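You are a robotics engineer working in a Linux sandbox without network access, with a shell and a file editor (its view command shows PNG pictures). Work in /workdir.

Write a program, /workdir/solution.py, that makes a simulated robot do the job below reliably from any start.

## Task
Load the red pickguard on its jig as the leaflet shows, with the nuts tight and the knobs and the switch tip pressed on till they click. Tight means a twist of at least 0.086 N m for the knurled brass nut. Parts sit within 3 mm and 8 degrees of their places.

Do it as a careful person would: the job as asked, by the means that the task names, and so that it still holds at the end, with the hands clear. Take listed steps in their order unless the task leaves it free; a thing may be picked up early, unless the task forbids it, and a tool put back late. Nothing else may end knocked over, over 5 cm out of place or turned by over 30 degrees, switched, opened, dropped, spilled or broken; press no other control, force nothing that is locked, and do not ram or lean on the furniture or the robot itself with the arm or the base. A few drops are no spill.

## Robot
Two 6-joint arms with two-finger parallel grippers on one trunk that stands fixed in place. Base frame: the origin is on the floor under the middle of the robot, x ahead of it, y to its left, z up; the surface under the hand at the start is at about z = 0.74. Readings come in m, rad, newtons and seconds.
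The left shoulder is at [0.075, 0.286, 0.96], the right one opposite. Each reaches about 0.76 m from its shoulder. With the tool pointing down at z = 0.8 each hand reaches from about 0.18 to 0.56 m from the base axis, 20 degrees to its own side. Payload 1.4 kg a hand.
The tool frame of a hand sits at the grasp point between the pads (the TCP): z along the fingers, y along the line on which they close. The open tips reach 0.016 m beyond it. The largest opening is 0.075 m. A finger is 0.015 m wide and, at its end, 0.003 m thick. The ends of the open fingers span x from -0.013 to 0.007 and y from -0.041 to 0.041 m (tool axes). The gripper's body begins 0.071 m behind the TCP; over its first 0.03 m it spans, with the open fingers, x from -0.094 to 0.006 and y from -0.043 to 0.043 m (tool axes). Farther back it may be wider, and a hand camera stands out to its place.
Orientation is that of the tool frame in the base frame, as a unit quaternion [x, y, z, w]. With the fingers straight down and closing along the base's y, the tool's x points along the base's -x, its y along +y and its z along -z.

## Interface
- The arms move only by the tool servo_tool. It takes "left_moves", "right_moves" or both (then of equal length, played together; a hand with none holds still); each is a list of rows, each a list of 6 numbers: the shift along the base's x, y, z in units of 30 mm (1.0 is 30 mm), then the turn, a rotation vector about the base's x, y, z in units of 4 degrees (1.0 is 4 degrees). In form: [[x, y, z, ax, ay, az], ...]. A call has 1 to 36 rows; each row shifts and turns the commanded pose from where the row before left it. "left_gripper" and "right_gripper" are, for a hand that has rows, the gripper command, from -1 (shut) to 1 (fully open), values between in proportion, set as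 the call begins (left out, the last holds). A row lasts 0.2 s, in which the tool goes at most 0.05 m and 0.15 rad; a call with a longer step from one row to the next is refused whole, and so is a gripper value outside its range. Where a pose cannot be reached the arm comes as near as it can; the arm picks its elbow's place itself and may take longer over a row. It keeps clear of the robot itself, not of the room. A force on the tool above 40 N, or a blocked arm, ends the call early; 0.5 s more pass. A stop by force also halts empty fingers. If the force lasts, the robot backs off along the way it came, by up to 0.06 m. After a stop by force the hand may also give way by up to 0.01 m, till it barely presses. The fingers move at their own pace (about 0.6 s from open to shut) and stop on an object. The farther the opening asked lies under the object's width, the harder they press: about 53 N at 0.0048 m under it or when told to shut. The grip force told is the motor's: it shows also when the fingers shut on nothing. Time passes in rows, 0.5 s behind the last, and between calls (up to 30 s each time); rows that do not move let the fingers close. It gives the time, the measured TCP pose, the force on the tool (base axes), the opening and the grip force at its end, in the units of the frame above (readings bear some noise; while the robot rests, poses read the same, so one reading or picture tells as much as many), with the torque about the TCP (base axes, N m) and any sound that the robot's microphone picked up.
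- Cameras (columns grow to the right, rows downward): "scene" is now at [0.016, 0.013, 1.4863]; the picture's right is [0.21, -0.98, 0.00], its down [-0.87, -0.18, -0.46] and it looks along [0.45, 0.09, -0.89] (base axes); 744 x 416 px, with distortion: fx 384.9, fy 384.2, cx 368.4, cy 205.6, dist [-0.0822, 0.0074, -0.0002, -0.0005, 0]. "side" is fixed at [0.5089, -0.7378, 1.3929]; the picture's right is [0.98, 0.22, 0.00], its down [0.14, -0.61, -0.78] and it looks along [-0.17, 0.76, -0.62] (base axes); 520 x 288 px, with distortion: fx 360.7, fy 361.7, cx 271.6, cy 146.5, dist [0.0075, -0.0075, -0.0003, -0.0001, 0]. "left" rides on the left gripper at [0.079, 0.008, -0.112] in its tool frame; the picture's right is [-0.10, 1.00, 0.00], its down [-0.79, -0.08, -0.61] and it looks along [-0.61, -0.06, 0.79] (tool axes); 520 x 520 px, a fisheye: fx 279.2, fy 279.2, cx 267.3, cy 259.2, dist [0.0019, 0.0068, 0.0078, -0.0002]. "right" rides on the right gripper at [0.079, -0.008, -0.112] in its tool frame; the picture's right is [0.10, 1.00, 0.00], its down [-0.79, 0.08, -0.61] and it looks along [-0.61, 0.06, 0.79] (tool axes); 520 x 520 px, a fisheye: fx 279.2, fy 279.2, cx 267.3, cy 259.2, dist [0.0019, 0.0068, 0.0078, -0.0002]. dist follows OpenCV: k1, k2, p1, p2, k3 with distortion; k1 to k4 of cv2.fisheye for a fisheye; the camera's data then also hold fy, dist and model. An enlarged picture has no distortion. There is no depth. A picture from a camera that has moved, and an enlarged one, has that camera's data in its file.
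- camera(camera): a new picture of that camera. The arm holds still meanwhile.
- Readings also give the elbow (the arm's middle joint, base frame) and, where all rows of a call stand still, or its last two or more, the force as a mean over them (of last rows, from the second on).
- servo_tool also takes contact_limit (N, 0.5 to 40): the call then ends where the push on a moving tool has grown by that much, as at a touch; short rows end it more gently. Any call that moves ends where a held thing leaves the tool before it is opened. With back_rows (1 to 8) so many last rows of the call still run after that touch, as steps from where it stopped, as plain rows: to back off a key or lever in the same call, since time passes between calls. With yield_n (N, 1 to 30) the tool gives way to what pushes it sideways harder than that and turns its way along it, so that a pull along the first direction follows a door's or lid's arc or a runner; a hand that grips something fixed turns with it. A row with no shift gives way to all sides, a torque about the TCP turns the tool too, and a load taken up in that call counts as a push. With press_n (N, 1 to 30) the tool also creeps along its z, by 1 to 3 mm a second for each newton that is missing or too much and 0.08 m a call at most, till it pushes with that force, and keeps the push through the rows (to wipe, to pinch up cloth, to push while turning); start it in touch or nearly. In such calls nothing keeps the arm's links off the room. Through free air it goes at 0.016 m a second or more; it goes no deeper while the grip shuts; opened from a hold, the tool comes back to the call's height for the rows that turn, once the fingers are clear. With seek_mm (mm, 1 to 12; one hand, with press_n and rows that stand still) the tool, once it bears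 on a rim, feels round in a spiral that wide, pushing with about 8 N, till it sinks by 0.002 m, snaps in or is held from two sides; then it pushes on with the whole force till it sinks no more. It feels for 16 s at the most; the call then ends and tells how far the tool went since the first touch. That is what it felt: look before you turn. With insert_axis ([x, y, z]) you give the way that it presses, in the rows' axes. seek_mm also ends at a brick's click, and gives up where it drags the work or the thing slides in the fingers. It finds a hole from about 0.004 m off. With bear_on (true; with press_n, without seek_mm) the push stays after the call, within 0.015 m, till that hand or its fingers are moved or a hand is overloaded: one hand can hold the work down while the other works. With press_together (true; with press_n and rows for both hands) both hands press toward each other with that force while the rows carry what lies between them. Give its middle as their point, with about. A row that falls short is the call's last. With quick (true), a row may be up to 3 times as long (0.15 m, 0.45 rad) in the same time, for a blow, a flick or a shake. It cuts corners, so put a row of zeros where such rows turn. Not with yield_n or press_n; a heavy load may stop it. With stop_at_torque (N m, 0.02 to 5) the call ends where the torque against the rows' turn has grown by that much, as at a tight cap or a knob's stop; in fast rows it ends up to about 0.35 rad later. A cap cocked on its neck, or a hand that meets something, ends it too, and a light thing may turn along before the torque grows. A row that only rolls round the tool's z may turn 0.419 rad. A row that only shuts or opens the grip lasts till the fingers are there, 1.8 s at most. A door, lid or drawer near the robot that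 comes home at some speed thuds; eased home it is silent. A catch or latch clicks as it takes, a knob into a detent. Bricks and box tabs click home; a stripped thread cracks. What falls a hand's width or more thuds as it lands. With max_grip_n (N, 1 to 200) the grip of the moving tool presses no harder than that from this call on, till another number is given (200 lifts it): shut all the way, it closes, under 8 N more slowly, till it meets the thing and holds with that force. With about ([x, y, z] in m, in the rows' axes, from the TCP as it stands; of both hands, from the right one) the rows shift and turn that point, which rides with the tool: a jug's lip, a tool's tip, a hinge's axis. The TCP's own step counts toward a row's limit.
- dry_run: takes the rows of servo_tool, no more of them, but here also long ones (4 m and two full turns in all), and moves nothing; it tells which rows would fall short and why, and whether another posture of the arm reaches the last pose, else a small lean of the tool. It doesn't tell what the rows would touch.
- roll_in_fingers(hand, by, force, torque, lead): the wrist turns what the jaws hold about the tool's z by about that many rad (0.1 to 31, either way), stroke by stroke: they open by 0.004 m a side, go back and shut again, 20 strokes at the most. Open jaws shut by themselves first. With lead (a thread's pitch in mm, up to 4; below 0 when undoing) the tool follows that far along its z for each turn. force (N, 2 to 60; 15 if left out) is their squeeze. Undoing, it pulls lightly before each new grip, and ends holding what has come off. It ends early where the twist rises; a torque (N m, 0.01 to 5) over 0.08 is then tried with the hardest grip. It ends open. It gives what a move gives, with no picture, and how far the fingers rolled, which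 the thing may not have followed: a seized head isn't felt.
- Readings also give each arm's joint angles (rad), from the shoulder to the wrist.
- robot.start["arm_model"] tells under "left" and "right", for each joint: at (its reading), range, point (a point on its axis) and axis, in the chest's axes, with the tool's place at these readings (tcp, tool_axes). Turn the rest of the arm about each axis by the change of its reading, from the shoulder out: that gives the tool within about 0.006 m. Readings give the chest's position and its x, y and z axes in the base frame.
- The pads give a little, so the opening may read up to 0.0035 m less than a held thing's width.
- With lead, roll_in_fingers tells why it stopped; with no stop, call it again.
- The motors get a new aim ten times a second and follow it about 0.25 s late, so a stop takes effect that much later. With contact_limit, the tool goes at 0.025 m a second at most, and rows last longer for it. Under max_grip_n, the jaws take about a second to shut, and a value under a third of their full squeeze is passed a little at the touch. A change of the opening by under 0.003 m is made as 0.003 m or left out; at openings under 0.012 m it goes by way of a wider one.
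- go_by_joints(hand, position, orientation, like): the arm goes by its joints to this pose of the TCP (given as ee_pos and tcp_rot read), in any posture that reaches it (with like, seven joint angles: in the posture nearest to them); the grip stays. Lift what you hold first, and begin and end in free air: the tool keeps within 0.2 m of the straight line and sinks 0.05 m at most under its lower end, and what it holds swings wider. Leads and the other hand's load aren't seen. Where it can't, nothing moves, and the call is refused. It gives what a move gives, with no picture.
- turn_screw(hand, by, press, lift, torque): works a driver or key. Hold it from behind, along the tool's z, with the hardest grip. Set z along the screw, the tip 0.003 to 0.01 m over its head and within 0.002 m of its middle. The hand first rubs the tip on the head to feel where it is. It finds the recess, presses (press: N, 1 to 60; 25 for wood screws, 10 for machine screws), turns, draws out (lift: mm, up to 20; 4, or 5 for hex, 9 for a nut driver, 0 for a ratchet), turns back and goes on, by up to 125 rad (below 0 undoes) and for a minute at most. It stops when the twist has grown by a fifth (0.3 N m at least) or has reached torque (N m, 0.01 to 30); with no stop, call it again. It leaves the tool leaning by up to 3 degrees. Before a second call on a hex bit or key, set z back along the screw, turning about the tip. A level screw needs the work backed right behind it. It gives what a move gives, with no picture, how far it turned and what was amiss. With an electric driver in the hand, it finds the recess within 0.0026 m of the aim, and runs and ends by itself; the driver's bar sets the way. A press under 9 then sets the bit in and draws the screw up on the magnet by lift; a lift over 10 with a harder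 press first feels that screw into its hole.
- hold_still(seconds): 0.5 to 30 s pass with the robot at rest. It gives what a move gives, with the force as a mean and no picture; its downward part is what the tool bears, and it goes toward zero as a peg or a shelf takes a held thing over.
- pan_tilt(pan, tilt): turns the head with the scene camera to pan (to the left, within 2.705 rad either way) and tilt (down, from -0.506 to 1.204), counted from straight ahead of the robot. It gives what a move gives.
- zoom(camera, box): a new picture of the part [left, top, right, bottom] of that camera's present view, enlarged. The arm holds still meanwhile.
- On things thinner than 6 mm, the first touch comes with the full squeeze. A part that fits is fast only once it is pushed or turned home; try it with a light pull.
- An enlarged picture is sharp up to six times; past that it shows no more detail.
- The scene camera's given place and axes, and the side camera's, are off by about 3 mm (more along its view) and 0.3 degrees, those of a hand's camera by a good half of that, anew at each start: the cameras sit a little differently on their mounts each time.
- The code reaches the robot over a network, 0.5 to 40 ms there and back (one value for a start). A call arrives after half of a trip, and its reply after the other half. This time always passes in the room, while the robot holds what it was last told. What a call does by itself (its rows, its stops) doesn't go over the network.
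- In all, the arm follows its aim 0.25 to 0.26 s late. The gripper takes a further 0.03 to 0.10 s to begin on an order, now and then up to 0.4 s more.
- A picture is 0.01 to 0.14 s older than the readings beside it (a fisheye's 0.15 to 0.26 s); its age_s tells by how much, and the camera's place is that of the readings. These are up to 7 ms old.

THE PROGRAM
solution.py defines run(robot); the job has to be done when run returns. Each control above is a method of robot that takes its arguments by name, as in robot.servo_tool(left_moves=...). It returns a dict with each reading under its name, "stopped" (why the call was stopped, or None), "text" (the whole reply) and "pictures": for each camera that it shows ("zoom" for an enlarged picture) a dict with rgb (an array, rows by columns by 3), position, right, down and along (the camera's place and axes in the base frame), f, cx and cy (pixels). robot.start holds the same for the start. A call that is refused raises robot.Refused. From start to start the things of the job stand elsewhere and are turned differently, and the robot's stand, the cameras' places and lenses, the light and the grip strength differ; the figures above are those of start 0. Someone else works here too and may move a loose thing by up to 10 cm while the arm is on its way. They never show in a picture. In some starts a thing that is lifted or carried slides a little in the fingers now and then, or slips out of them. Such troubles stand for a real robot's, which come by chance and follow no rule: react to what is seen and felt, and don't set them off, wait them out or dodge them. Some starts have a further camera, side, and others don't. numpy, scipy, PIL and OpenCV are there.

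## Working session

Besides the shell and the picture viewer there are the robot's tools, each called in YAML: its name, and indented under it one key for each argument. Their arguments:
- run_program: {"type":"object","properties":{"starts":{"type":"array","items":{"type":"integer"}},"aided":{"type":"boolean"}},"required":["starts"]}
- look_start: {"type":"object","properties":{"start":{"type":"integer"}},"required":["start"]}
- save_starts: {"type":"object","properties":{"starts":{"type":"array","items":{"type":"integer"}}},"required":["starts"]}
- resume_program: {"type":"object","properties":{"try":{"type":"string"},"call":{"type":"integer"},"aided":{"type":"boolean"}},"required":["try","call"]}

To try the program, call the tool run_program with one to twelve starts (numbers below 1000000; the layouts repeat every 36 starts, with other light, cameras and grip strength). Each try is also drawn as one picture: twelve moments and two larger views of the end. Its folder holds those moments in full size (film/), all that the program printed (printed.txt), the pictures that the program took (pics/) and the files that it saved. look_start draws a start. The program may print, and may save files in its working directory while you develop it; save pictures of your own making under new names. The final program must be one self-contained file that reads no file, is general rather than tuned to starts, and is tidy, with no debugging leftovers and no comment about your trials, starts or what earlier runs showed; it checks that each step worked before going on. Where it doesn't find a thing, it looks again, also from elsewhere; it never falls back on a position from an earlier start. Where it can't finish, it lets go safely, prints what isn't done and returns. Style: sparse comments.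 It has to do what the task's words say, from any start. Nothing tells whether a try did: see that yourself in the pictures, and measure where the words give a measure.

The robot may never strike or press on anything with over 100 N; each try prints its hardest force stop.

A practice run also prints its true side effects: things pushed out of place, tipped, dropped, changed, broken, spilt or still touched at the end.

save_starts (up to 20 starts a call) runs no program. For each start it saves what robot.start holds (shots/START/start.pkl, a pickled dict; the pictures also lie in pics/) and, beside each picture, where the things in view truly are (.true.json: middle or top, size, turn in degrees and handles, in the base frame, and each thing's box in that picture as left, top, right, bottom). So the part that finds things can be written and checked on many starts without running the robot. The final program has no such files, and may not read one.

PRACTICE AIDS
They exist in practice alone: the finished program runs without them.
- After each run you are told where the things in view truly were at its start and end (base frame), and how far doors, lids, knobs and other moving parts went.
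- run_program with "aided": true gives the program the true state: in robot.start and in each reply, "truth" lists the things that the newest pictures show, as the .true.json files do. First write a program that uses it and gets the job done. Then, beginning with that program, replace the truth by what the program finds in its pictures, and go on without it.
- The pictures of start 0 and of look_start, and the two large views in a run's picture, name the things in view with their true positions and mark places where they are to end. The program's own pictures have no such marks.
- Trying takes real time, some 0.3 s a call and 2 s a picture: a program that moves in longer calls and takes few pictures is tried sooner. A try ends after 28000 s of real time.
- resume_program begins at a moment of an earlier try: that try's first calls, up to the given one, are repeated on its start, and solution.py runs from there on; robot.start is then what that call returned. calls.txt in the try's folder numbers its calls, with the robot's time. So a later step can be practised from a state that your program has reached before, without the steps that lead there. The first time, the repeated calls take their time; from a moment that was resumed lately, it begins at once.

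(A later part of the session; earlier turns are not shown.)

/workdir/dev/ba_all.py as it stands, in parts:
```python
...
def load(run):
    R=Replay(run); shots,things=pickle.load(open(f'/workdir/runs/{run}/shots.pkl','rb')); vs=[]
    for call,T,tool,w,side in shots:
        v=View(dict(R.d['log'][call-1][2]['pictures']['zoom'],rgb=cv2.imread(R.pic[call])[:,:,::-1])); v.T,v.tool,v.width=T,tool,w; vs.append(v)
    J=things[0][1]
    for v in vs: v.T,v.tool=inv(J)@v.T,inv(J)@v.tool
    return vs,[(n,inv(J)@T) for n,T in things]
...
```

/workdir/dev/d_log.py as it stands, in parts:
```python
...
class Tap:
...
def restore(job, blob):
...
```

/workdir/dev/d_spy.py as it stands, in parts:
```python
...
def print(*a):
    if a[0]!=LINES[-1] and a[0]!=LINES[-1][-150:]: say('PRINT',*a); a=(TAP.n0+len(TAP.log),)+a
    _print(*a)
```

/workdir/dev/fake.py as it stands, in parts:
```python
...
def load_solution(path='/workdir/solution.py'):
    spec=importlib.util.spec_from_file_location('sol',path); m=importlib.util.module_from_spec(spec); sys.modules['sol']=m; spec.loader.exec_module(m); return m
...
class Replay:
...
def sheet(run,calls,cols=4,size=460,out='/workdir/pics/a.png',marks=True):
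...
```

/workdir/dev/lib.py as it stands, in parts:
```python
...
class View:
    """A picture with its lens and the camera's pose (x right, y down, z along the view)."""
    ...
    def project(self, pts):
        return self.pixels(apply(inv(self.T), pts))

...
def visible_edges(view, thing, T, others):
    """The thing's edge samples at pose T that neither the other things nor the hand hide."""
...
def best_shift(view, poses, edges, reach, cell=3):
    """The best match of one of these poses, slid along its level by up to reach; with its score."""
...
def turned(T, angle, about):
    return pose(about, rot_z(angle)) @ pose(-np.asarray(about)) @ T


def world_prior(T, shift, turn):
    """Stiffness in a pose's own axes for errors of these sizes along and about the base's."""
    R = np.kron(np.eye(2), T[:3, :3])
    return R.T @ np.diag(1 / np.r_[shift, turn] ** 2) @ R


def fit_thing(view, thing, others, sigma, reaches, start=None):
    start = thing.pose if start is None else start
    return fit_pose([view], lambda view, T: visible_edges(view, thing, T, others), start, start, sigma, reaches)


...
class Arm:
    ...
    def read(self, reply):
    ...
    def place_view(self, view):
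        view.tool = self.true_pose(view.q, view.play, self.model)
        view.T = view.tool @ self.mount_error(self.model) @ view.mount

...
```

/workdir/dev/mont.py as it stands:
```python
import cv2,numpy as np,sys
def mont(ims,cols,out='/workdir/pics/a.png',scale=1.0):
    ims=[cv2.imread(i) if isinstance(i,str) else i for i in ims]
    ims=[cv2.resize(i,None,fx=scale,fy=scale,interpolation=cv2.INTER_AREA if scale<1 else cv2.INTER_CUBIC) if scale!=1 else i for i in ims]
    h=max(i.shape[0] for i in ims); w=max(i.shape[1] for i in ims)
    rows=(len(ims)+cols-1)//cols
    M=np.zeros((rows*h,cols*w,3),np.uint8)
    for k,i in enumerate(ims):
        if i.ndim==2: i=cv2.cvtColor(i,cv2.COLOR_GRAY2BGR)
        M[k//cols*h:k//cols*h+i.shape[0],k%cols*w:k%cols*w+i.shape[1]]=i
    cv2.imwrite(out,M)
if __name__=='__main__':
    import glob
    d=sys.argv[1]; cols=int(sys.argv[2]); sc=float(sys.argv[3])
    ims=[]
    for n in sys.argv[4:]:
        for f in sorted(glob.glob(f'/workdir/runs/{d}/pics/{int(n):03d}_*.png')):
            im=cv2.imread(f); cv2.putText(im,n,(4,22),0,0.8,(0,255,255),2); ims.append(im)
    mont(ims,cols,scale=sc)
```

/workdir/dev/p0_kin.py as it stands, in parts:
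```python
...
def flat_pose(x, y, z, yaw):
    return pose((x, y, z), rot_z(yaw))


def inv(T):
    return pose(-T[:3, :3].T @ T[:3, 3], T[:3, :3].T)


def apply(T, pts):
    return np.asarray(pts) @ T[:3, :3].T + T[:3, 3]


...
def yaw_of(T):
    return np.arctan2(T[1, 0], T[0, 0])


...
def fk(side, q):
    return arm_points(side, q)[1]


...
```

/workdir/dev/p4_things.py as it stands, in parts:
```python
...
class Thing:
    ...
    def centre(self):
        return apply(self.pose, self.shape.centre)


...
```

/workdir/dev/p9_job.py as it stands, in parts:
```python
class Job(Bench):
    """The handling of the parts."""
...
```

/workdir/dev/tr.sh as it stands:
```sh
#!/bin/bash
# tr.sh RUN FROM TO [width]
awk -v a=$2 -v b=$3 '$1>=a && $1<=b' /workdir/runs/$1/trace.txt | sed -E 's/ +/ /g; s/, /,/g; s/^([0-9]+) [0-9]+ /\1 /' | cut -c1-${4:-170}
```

```bash
cd /workdir/dev && cat > snap.py <<'EOF'
from fake import *
m=load_solution()
def jobs(run):
    R=Replay(run); m.TAP=m.Tap(R)
    for k,b in sorted(R.d['saved'].items()):
        job=m.Job(m.TAP); m.restore(job,b); yield k,job
if __name__=='__main__':
  for run in sys.argv[1:]:
    for k,job in jobs(run):
        if len(job.mounted) in (1,6,11,12,13,15,17,18): print(k,len(job.mounted),*[(a.bias*1000).round().astype(int).tolist()+['|']+(a.drag*1000).round().astype(int).tolist() for a in job.arms])
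EOF
python snap.py 030_start7 030_start10 030_start3 | tr -d "',"
```

```text
58 1 [1 -1 -1 0 -1 0 | 0 0 -1 1 1 -1] [1 -1 0 -1 0 -2 | 0 0 -2 -1 2 0]
205 6 [1 -1 -1 0 -1 0 | 0 0 -1 1 1 -1] [1 -3 -1 -1 -1 -3 | 0 -1 -2 -2 2 0]
358 11 [1 -1 -1 0 -1 0 | 0 0 -1 1 1 -1] [0 0 -5 0 -1 -3 | 0 0 -2 -2 2 0]
419 12 [1 -2 -3 -1 -1 0 | 0 1 -1 2 1 0] [0 -1 -4 0 -1 -3 | 0 1 -2 -2 2 0]
704 13 [1 -2 -3 0 -1 0 | 0 1 -2 2 1 0] [-1 1 -7 0 -1 0 | 1 -1 -1 1 2 3]
1259 15 [1 -2 -3 0 -1 0 | 0 1 -2 2 1 0] [-6 17 -20 5 -1 9 | 7 -2 -1 5 3 8]
1471 15 [1 -2 -3 0 -1 0 | 0 1 -2 2 1 0] [-6 16 -16 7 -2 9 | 7 8 6 8 4 7]
1543 17 [1 -3 -3 1 -1 1 | 0 0 -1 2 1 0] [-6 12 -13 5 -2 9 | 7 8 7 6 3 7]
1588 18 [1 -3 -3 1 -1 1 | 0 0 -1 2 1 0] [-6 7 -10 4 -2 8 | 7 8 7 5 3 7]
1807 18 [0 -4 -1 -2 -1 3 | 0 3 -1 1 0 0] [-5 8 -9 3 -2 7 | 7 8 7 4 3 6]
2029 18 [0 -2 -5 1 -2 1 | 0 2 0 0 0 0] [-5 7 -10 4 -2 7 | 7 7 6 4 3 6]
58 1 [0 0 0 -1 0 1 | 0 -1 0 0 1 -1] [0 1 -1 1 0 2 | -1 0 -1 -1 2 1]
261 6 [1 -1 -2 -1 -1 0 | 1 0 -1 1 2 0] [0 -1 0 -2 0 2 | 0 1 -1 0 2 0]
441 11 [1 2 -4 -1 -1 1 | 1 2 -2 0 2 1] [0 -1 -4 2 0 1 | -1 -1 0 0 2 1]
498 12 [1 2 -6 -4 -1 1 | 1 1 -2 3 3 1] [0 -1 -4 2 0 1 | -1 -1 0 0 2 1]
738 13 [3 3 -5 -1 -1 1 | -1 -1 -2 0 3 1] [0 -1 -4 2 0 1 | -1 -1 0 0 2 1]
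1298 15 [8 6 -12 3 0 -4 | -2 -2 -2 -2 2 -2] [-1 -2 -2 0 -1 1 | -1 -2 -1 -1 2 0]
1369 17 [8 4 -11 2 0 -6 | -2 0 -1 -2 2 1] [0 -1 -4 2 -1 0 | 0 -1 -1 0 2 1]
1402 18 [8 4 -11 2 0 -6 | -2 0 -1 -2 2 1] [0 -2 -2 0 -1 0 | 0 0 -2 -1 2 1]
1427 18 [7 4 -12 1 0 -4 | -2 0 -2 -1 2 1] [0 -2 -2 0 -1 -1 | 0 -1 -2 -1 2 0]
59 1 [0 0 -1 0 0 -1 | 0 -1 -1 0 1 0] [0 0 0 -1 0 1 | 0 0 -1 0 2 -1]
76 1 [0 0 -1 0 0 -1 | 0 -1 -1 0 1 0] [0 -1 1 -1 0 1 | 1 0 -1 -1 1 -1]
254 6 [0 0 -1 0 0 -1 | 0 -1 -1 0 1 0] [0 0 -6 2 -1 0 | 0 2 -2 -2 1 0]
416 11 [0 -2 -2 1 0 0 | 0 -1 -2 -1 1 -1] [0 -1 -3 -1 0 -1 | 1 0 -1 0 1 0]
467 12 [0 -2 -4 -2 0 1 | 0 0 -2 0 0 0] [0 -1 -3 -1 0 -1 | 1 0 -1 0 1 0]
786 13 [1 2 -8 3 1 0 | -1 -2 -2 -2 0 -2] [1 -2 -1 -3 -1 -1 | 2 0 -1 0 1 0]
1277 15 [0 2 -8 3 1 1 | -1 -1 -1 -2 0 -1] [1 -8 9 -7 -1 0 | 1 3 5 3 1 0]
```

```bash
cd /workdir/dev && ./tr.sh 030_start7 1588 1690 150 | grep -v "fit fit_mounted" | cut -c1-140 | head -70; python - <<'EOF'
import pickle
d=pickle.load(open('/workdir/runs/030_start7/log.pkl','rb')); print([i+1 for i,(n,k,r) in enumerate(d['log']) if r['pictures'] and 1588<i<1700])
EOF
```

```text
1588 sight (1) 
1588 fit check_seated sup 0.66 n 97 [0.3,-0.9,-0.3] [-0.2,0.5,0.0]
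1588 fit refit sup 0.64 n 97 [0.5,-0.8,0.0] [0.0,0.0,0.0]
1588 check_seated (1) SEATED knob [0.5,-0.8,-0.2] [0.0,0.0,0.0]
1588 STEP 18 switch tip
1588 PICK lying switch tip left [299.3,238.6,740.0] w 11.0 lean -30 final
1592 fit see_loose sup 0.48 n 42 [-0.2,0.1,0.0] [-0.0,0.0,0.4]
1592 fit see_loose sup 0.45 n 42 [0.0,0.1,0.0] [-0.0,0.0,0.3]
1592 fit see_loose sup 0.36 n 42 [0.1,0.0,0.0] [0.0,0.0,0.9]
1592 fit see_loose sup 0.30 n 20 [0.3,0.3,0.0] [-0.0,0.0,-0.0]
1592 PICK lying switch tip left [300.2,240.1,740.0] w 11.0 lean -0 via [236.1,145.8]
1594 fit see_loose sup 0.43 n 42 [-0.3,-0.2,0.1] [0.0,0.0,0.1]
1594 fit see_loose sup 0.38 n 58 [-0.1,0.0,0.0] [0.0,-0.0,0.2]
1594 fit see_loose sup 0.36 n 40 [0.1,0.2,-0.0] [0.0,0.0,0.5]
1594 fit see_loose sup 0.41 n 38 [-0.4,0.3,0.1] [-0.0,-0.0,0.2]
1595 move (1) [-0.5,0.0,0.2] [0.0,-0.0,-0.2]
1596 move (1) [0.9,-1.3,-0.4] [-0.3,-0.2,-0.0]
1597 settle (1) err 1.0 at [0.9,-0.4,-0.3] [-0.1,-0.2,0.0]
1598 grip (1) 10.8
1599 move (1) [0.6,-0.4,0.2] [0.0,0.0,-0.1]
1600 fit see_held sup 0.46 n 12 [-0.4,0.1,-0.0] [0.0,0.0,-0.0]
1602 move (1) [-0.5,-0.1,-0.1] [-0.1,-0.0,0.0]
1605 grip (1) 21.8
1606 move (1) [0.5,-1.1,0.1] [-0.0,0.1,-0.3]
1606 PICK lying switch tip left [235.5,146.2,740.0] w 11.0 lean 42 final
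1608 fit see_loose sup 0.37 n 38 [-0.1,0.4,-0.1] [0.0,-0.0,0.4]
1608 fit see_loose sup 0.34 n 61 [-0.3,-0.9,0.1] [0.0,0.0,-0.4]
1608 fit see_loose sup 0.33 n 57 [-0.2,0.0,-0.0] [0.0,-0.0,0.5]
1608 fit see_loose sup 0.47 n 42 [0.1,0.1,-0.1] [-0.0,-0.0,0.3]
1608 PICK switch tip left [236.6,149.1,739.9] w 11.0 lean 22 final
1610 fit see_loose sup 0.43 n 38 [-0.2,0.1,0.0] [0.0,0.0,-0.4]
1610 fit see_loose sup 0.36 n 58 [-0.4,-0.3,-0.0] [0.0,-0.0,-0.5]
1610 fit see_loose sup 0.34 n 42 [0.2,-0.5,0.0] [0.0,-0.0,-1.1]
1610 fit see_loose sup 0.46 n 38 [0.2,-0.1,0.1] [0.0,-0.0,-0.2]
1611 move (1) [0.7,-0.4,0.2] [-0.1,-0.1,-0.0]
1612 move (1) [0.3,-0.1,0.6] [-0.1,-0.1,0.0]
1612 settle (0) err 0.4 at [0.3,-0.1,0.6] [-0.1,-0.1,0.0]
1613 grip (1) 10.7
1614 move (1) [0.3,-0.0,-0.3] [-0.1,-0.0,-0.1]
1615 fit see_held sup 0.48 n 14 [-0.2,0.2,-0.3] [0.0,0.1,0.0]
1617 move (1) [-0.1,0.9,-1.7] [0.2,-0.0,-0.3]
1618 fit see_held sup 0.55 n 15 [-0.3,0.1,-0.1] [-0.0,0.1,0.0]
1618 fit refit sup 0.65 n 34 [0.0,-0.2,0.0] [0.0,0.0,0.0]
1618 sight (1) part-point [-1.1,0.1,6.3] 4.5
1623 settle (5) err 0.2 at [0.8,-0.5,2.5] [0.1,-0.6,-0.5]
1625 fit see_held sup 0.53 n 14 [0.2,-0.0,-0.1] [-0.0,-0.1,-0.0]
1625 fit refit sup 0.56 n 29 [-0.0,-0.3,0.0] [0.0,-0.0,0.0]
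1625 sight (2) part-point [0.5,-1.5,2.7] 4.5
1628 settle (3) err 0.3 at [0.7,-0.9,2.7] [0.3,-0.6,0.2]
1633 feel True -0.4,0.3,0.4 -0.5,0.5,-1.9 0.4,-0.5,-1.8 -0.3,0.2,-1.9 -0.2,0.2,-2.0 [0.8,-0.1,0.2]
1634 descend (1) f 1.5 above 5.8 z 18.3 F [-0.5,-0.1,5.1] 
1635 fit see_held sup 0.46 n 14 [-0.0,-0.1,0.2] [-0.0,0.0,0.0]
1635 sight (1) part-point [0.7,0.2,-1.3] 4.4
1636 move (1) [-1.3,1.5,-3.5] [0.4,0.5,-0.2]
1642 settle (6) err 0.2 at [1.0,-0.8,3.3] [-0.1,0.0,-0.3]
1644 fit see_held sup 0.54 n 15 [-0.2,-0.0,-0.0] [-0.0,0.0,0.0]
1644 fit refit sup 0.55 n 29 [0.0,-0.0,0.0] [0.0,-0.0,-0.0]
1644 sight (2) part-point [0.4,-1.1,3.1] 3.9
1647 settle (3) err 0.1 at [0.5,-0.6,2.2] [-0.1,-0.0,-0.3]
1650 feel True -0.7,0.4,-1.7 -0.2,0.3,-1.7 -0.1,0.2,-2.0 [0.2,0.3,-0.3]
1651 descend (1) f 1.5 above 5.8 z 18.3 F [-1.5,1.0,5.2] 
1652 fit see_held sup 0.50 n 14 [0.2,-0.1,0.0] [-0.0,-0.1,-0.0]
1652 sight (1) part-point [0.5,-0.2,-1.5] 4.0
1653 move (1) [-2.1,2.0,-0.9] [0.5,0.5,0.0]
1656 settle (3) err 0.6 at [1.1,-1.3,3.9] [-0.4,-0.3,0.1]
1658 fit see_held sup 0.50 n 14 [0.0,0.0,-0.1] [-0.0,0.0,-0.0]
1658 fit refit sup 0.62 n 31 [-0.1,-0.6,0.0] [0.0,-0.0,0.0]
1658 sight (2) part-point [1.3,-1.3,3.9] 4.2
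1661 settle (3) err 0.2 at [0.6,-0.3,1.7] [0.1,-0.1,0.1]
1673 feel False -1.2,-0.5,-1.1 -0.6,-0.3,-1.7 -0.2,-0.5,-1.5 -0.1,-0.5,-1.5 -0.5,-0.2,-1.8 -0.1,-0.2,-1.8 -0.1,-0.2,-1.8 -0.0,-0.3,-1.8 0.1,
[1592, 1594, 1600, 1608, 1610, 1615, 1618, 1625, 1635, 1644, 1652, 1658, 1677, 1683, 1689]
```

```bash
cd /workdir/dev && python fake.py 030_start7 4 420 1592 1594 1600 1608 1610 1615 1625 1635 && cp ../pics/a.png ../pics/b.png && python -c "
from fake import *
sheet('030_start7',[1592,1594,1600,1608,1610,1615,1625,1635],4,420,marks=False)"
```

```text
(no output)
```

View /workdir/pics/a.png

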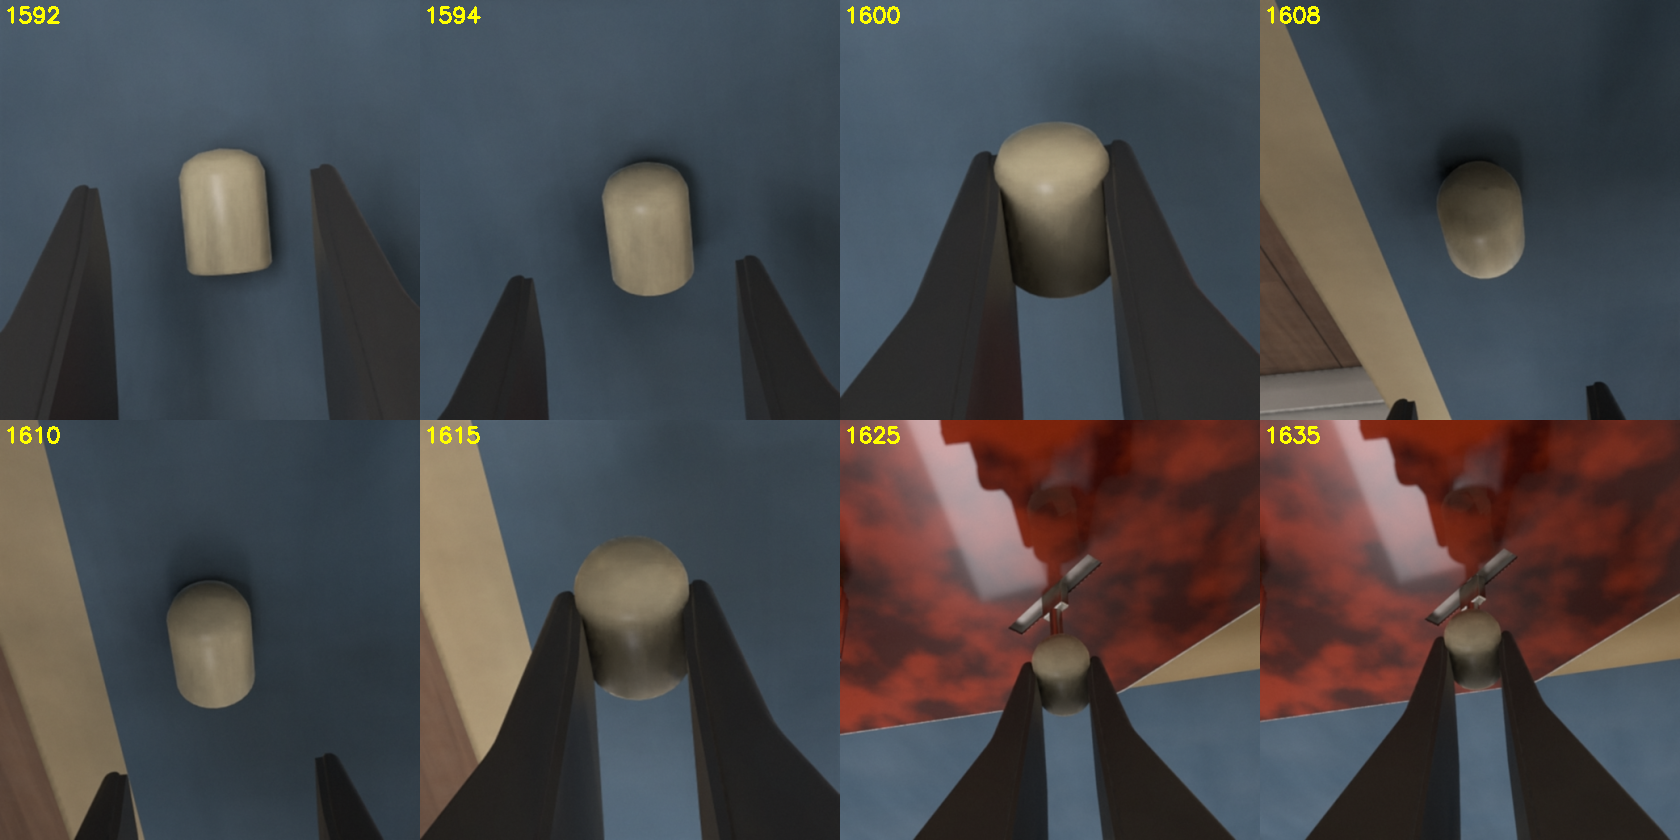

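```bash
cd /workdir/dev && cat > t25.py <<'EOF'
# views of a logged run with their true (modelled) poses
from snap import *
from mont import mont
def views_of(run,calls):
    R=Replay(run); J=dict(jobs(run)); out=[]
    for c in calls:
        job=J[max(k for k in J if k<c)]; name,kw,r=R.d['log'][c-1]; arm=job.arms[kw['camera']=='right']
        for i in range(max(k for k in J if k<c),c):
            if arm.side+'_ee_pos' in R.d['log'][i][2]: arm.read(R.d['log'][i][2])
        v=m.View(dict(r['pictures']['zoom'],rgb=cv2.imread(R.pic[c])[:,:,::-1])); arm.drift=np.eye(4)
        v.mount,v.width,v.q,v.play=m.inv(m.fk(arm.side,arm.q))@v.T,arm.width,arm.q,arm.play; arm.place_view(v); v.job=job; out.append(v)
    return out
def overlay(v,things,size=460,others=()):
    k=size/v.w; im=cv2.resize(v.rgb[:,:,::-1],None,fx=k,fy=k,interpolation=cv2.INTER_CUBIC)
    for j,t in enumerate(things):
        for u in (v.project(m.apply(t.pose,m.visible_edges(v,t,t.pose,others)[:,:3]))+0.5)*k-0.5: cv2.circle(im,(int(u[0]*16),int(u[1]*16)),14,[(0,255,0),(255,0,255),(0,0,255)][j%3],-1,cv2.LINE_AA,4)
    return im
if __name__=='__main__':
    V=views_of('030_start7',[1592,1594,1608,1610]); ims=[]
    for v,p in zip(V,[(300,240),(300,240),(236,146),(236,146)]):
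        t=m.Thing(m.LYING_TIP,m.flat_pose(p[0]/1e3,p[1]/1e3,.74,0)); F=[]
        for a in np.arange(24)*np.pi/12:
            T=m.best_shift(v,[m.turned(t.pose,a,t.centre())],lambda v,T:m.visible_edges(v,t,T,[]),0.012)[1]
            F.append(m.fit_thing(v,t,[],m.world_prior(T,[.005,.005,.001],[.006,.006,.1]),(10,7,5,3,2.5),T))
        F.sort(key=lambda f:-f.support); print([(round(f.support,2),int(np.degrees(m.yaw_of(f.pose)))) for f in F[:8]]); t.pose=F[0].pose
        c=((v.project(t.centre())+0.5)*1400/v.w).astype(int); ims.append(overlay(v,[t],1400)[c[1]-240:c[1]+240,c[0]-220:c[0]+220])
    mont(ims,4)
EOF
python t25.py
```

```text
[(0.48, 77), (0.45, -102), (0.4, -12), (0.4, 87), (0.37, 62), (0.36, 167), (0.34, -92), (0.33, -3)]
[(0.38, -102), (0.38, 88), (0.38, 14), (0.36, 70), (0.35, 165), (0.34, 0), (0.34, -13), (0.34, 102)]
[(0.37, 90), (0.33, 165), (0.33, -89), (0.33, 150), (0.32, 179), (0.32, -1), (0.32, 74), (0.31, 14)]
[(0.43, 89), (0.39, 77), (0.37, 102), (0.36, -90), (0.36, 28), (0.34, -1), (0.34, 150), (0.33, 120)]
```

View /workdir/pics/a.png

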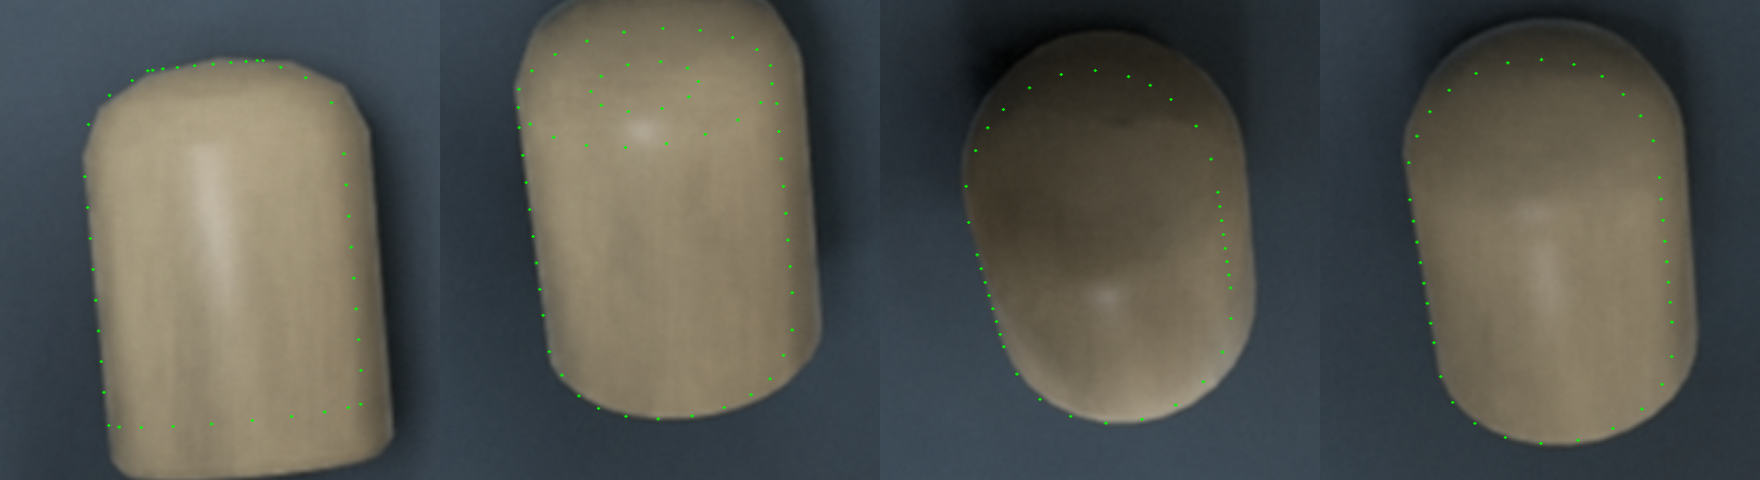

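```bash
cd /workdir/dev && ls -la && wc -l p*.py
```

```text
total 1240
drwxr-xr-x 3 agent agent   4096 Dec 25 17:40 .
drwxr-xr-x 7 agent agent   4096 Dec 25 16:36 ..
-rw-r--r-- 1 agent agent  85504 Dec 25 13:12 arm.pkl
-rw-r--r-- 1 agent agent   2069 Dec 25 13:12 armfit.py
-rw-r--r-- 1 agent agent   1551 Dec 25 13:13 armfit2.py
-rw-r--r-- 1 agent agent 117419 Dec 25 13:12 ba.pkl
-rw-r--r-- 1 agent agent   2959 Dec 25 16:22 ba_all.pkl
-rw-r--r-- 1 agent agent   6114 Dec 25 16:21 ba_all.py
-rw-r--r-- 1 agent agent   1483 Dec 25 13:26 ba_guard.py
-rw-r--r-- 1 agent agent   5123 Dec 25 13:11 ba_jig.py
-rw-r--r-- 1 agent agent   5515 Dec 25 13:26 ba_part.py
-rw-r--r-- 1 agent agent   4901 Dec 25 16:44 d_log.py
-rw-r--r-- 1 agent agent     45 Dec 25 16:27 d_main.py
-rw-r--r-- 1 agent agent  16588 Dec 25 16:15 d_res.py
-rw-r--r-- 1 agent agent   2233 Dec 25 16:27 d_spy.py
-rw-r--r-- 1 agent agent    786 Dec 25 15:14 d_sw.py
-rw-r--r-- 1 agent agent   1950 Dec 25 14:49 d_truth.py
-rw-r--r-- 1 agent agent    437 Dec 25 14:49 d_x1.py
-rw-r--r-- 1 agent agent   1248 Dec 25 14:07 d_x2.py
-rw-r--r-- 1 agent agent   2110 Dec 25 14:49 d_x3.py
-rw-r--r-- 1 agent agent   2217 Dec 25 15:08 d_x4.py
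-rw-r--r-- 1 agent agent   1310 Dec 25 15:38 d_x5.py
-rw-r--r-- 1 agent agent   1794 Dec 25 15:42 d_x6.py
-rw-r--r-- 1 agent agent   1599 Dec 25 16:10 d_x7.py
-rw-r--r-- 1 agent agent 321527 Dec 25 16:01 det.pkl
-rw-r--r-- 1 agent agent    239 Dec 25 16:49 ed.py
-rw-r--r-- 1 agent agent   2317 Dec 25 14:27 fake.py
-rw-r--r-- 1 agent agent    872 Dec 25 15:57 fg.py
-rw-r--r-- 1 agent agent   1249 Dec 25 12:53 kin0.py
-rw-r--r-- 1 agent agent    262 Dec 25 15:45 last.py
drwxr-xr-x 2 agent agent   4096 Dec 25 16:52 lay
-rw-r--r-- 1 agent agent   1495 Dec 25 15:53 lf.py
-rw-r--r-- 1 agent agent  87997 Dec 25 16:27 lib.py
-rw-r--r-- 1 agent agent     41 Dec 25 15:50 lib.sh
-rw-r--r-- 1 agent agent   1698 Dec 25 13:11 logs.py
-rwxr-xr-x 1 agent agent    137 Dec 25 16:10 mk.sh
-rw-r--r-- 1 agent agent    961 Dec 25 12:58 mont.py
-rw-r--r-- 1 agent agent 157802 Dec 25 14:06 moves.pkl
-rw-r--r-- 1 agent agent   4769 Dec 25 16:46 p0_kin.py
-rw-r--r-- 1 agent agent   3377 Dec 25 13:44 p1_cam.py
-rw-r--r-- 1 agent agent   5274 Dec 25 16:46 p2_shape.py
-rw-r--r-- 1 agent agent   5884 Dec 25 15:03 p3_fit.py
-rw-r--r-- 1 agent agent   7587 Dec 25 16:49 p4_things.py
-rw-r--r-- 1 agent agent   2261 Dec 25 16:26 p5_find.py
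-rw-r--r-- 1 agent agent   7119 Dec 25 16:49 p5_g_detect.py
-rw-r--r-- 1 agent agent  12731 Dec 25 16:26 p6_arm.py
-rw-r--r-- 1 agent agent  10363 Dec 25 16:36 p7_plan.py
-rw-r--r-- 1 agent agent  15367 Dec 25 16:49 p8_job.py
-rw-r--r-- 1 agent agent  14718 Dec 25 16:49 p9_job.py
-rw-r--r-- 1 agent agent    344 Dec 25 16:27 p9z_run.py
-rw-r--r-- 1 agent agent    812 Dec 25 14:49 res.py
-rw-r--r-- 1 agent agent  69542 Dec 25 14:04 sight.pkl
-rw-r--r-- 1 agent agent   6020 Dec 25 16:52 smoke.py
-rw-r--r-- 1 agent agent    462 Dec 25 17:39 snap.py
-rw-r--r-- 1 agent agent   1174 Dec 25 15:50 sv.py
-rw-r--r-- 1 agent agent    352 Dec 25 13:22 t1.py
-rw-r--r-- 1 agent agent    643 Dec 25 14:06 t10.py
-rw-r--r-- 1 agent agent    471 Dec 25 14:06 t11.py
-rw-r--r-- 1 agent agent    853 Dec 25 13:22 t2.py
-rw-r--r-- 1 agent agent   2220 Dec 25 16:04 t20.py
-rw-r--r-- 1 agent agent   1129 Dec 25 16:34 t21.py
-rw-r--r-- 1 agent agent   1427 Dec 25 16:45 t22.py
-rw-r--r-- 1 agent agent    966 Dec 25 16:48 t23.py
-rw-r--r-- 1 agent agent    641 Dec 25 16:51 t24.py
-rw-r--r-- 1 agent agent   1827 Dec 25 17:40 t25.py
-rw-r--r-- 1 agent agent    652 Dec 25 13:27 t3.py
-rw-r--r-- 1 agent agent    724 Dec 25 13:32 t4.py
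-rw-r--r-- 1 agent agent   1619 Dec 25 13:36 t5.py
-rw-r--r-- 1 agent agent    803 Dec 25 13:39 t6.py
-rw-r--r-- 1 agent agent   1724 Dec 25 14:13 t7.py
-rw-r--r-- 1 agent agent    560 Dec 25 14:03 t8.py
-rw-r--r-- 1 agent agent    251 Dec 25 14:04 t9.py
-rw-r--r-- 1 agent agent    489 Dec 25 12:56 t_kin.py
-rwxr-xr-x 1 agent agent    180 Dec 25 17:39 tr.sh
-rw-r--r-- 1 agent agent    834 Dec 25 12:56 x1.py
-rw-r--r-- 1 agent agent   1994 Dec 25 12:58 x2.py
-rw-r--r-- 1 agent agent   1188 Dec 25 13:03 x3.py
-rw-r--r-- 1 agent agent   2149 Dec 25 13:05 x4.py
-rw-r--r-- 1 agent agent   1815 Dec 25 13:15 x5.py
-rw-r--r-- 1 agent agent    850 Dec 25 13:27 x6.py
-rw-r--r-- 1 agent agent   1906 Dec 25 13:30 x7.py
-rw-r--r-- 1 agent agent   1061 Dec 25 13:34 x8.py
-rw-r--r-- 1 agent agent   2152 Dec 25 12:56 x_base.py
  141 p0_kin.py
   68 p1_cam.py
  141 p2_shape.py
  118 p3_fit.py
  143 p4_things.py
   53 p5_find.py
  127 p5_g_detect.py
  253 p6_arm.py
  204 p7_plan.py
  270 p8_job.py
  285 p9_job.py
   11 p9z_run.py
 1814 total
```

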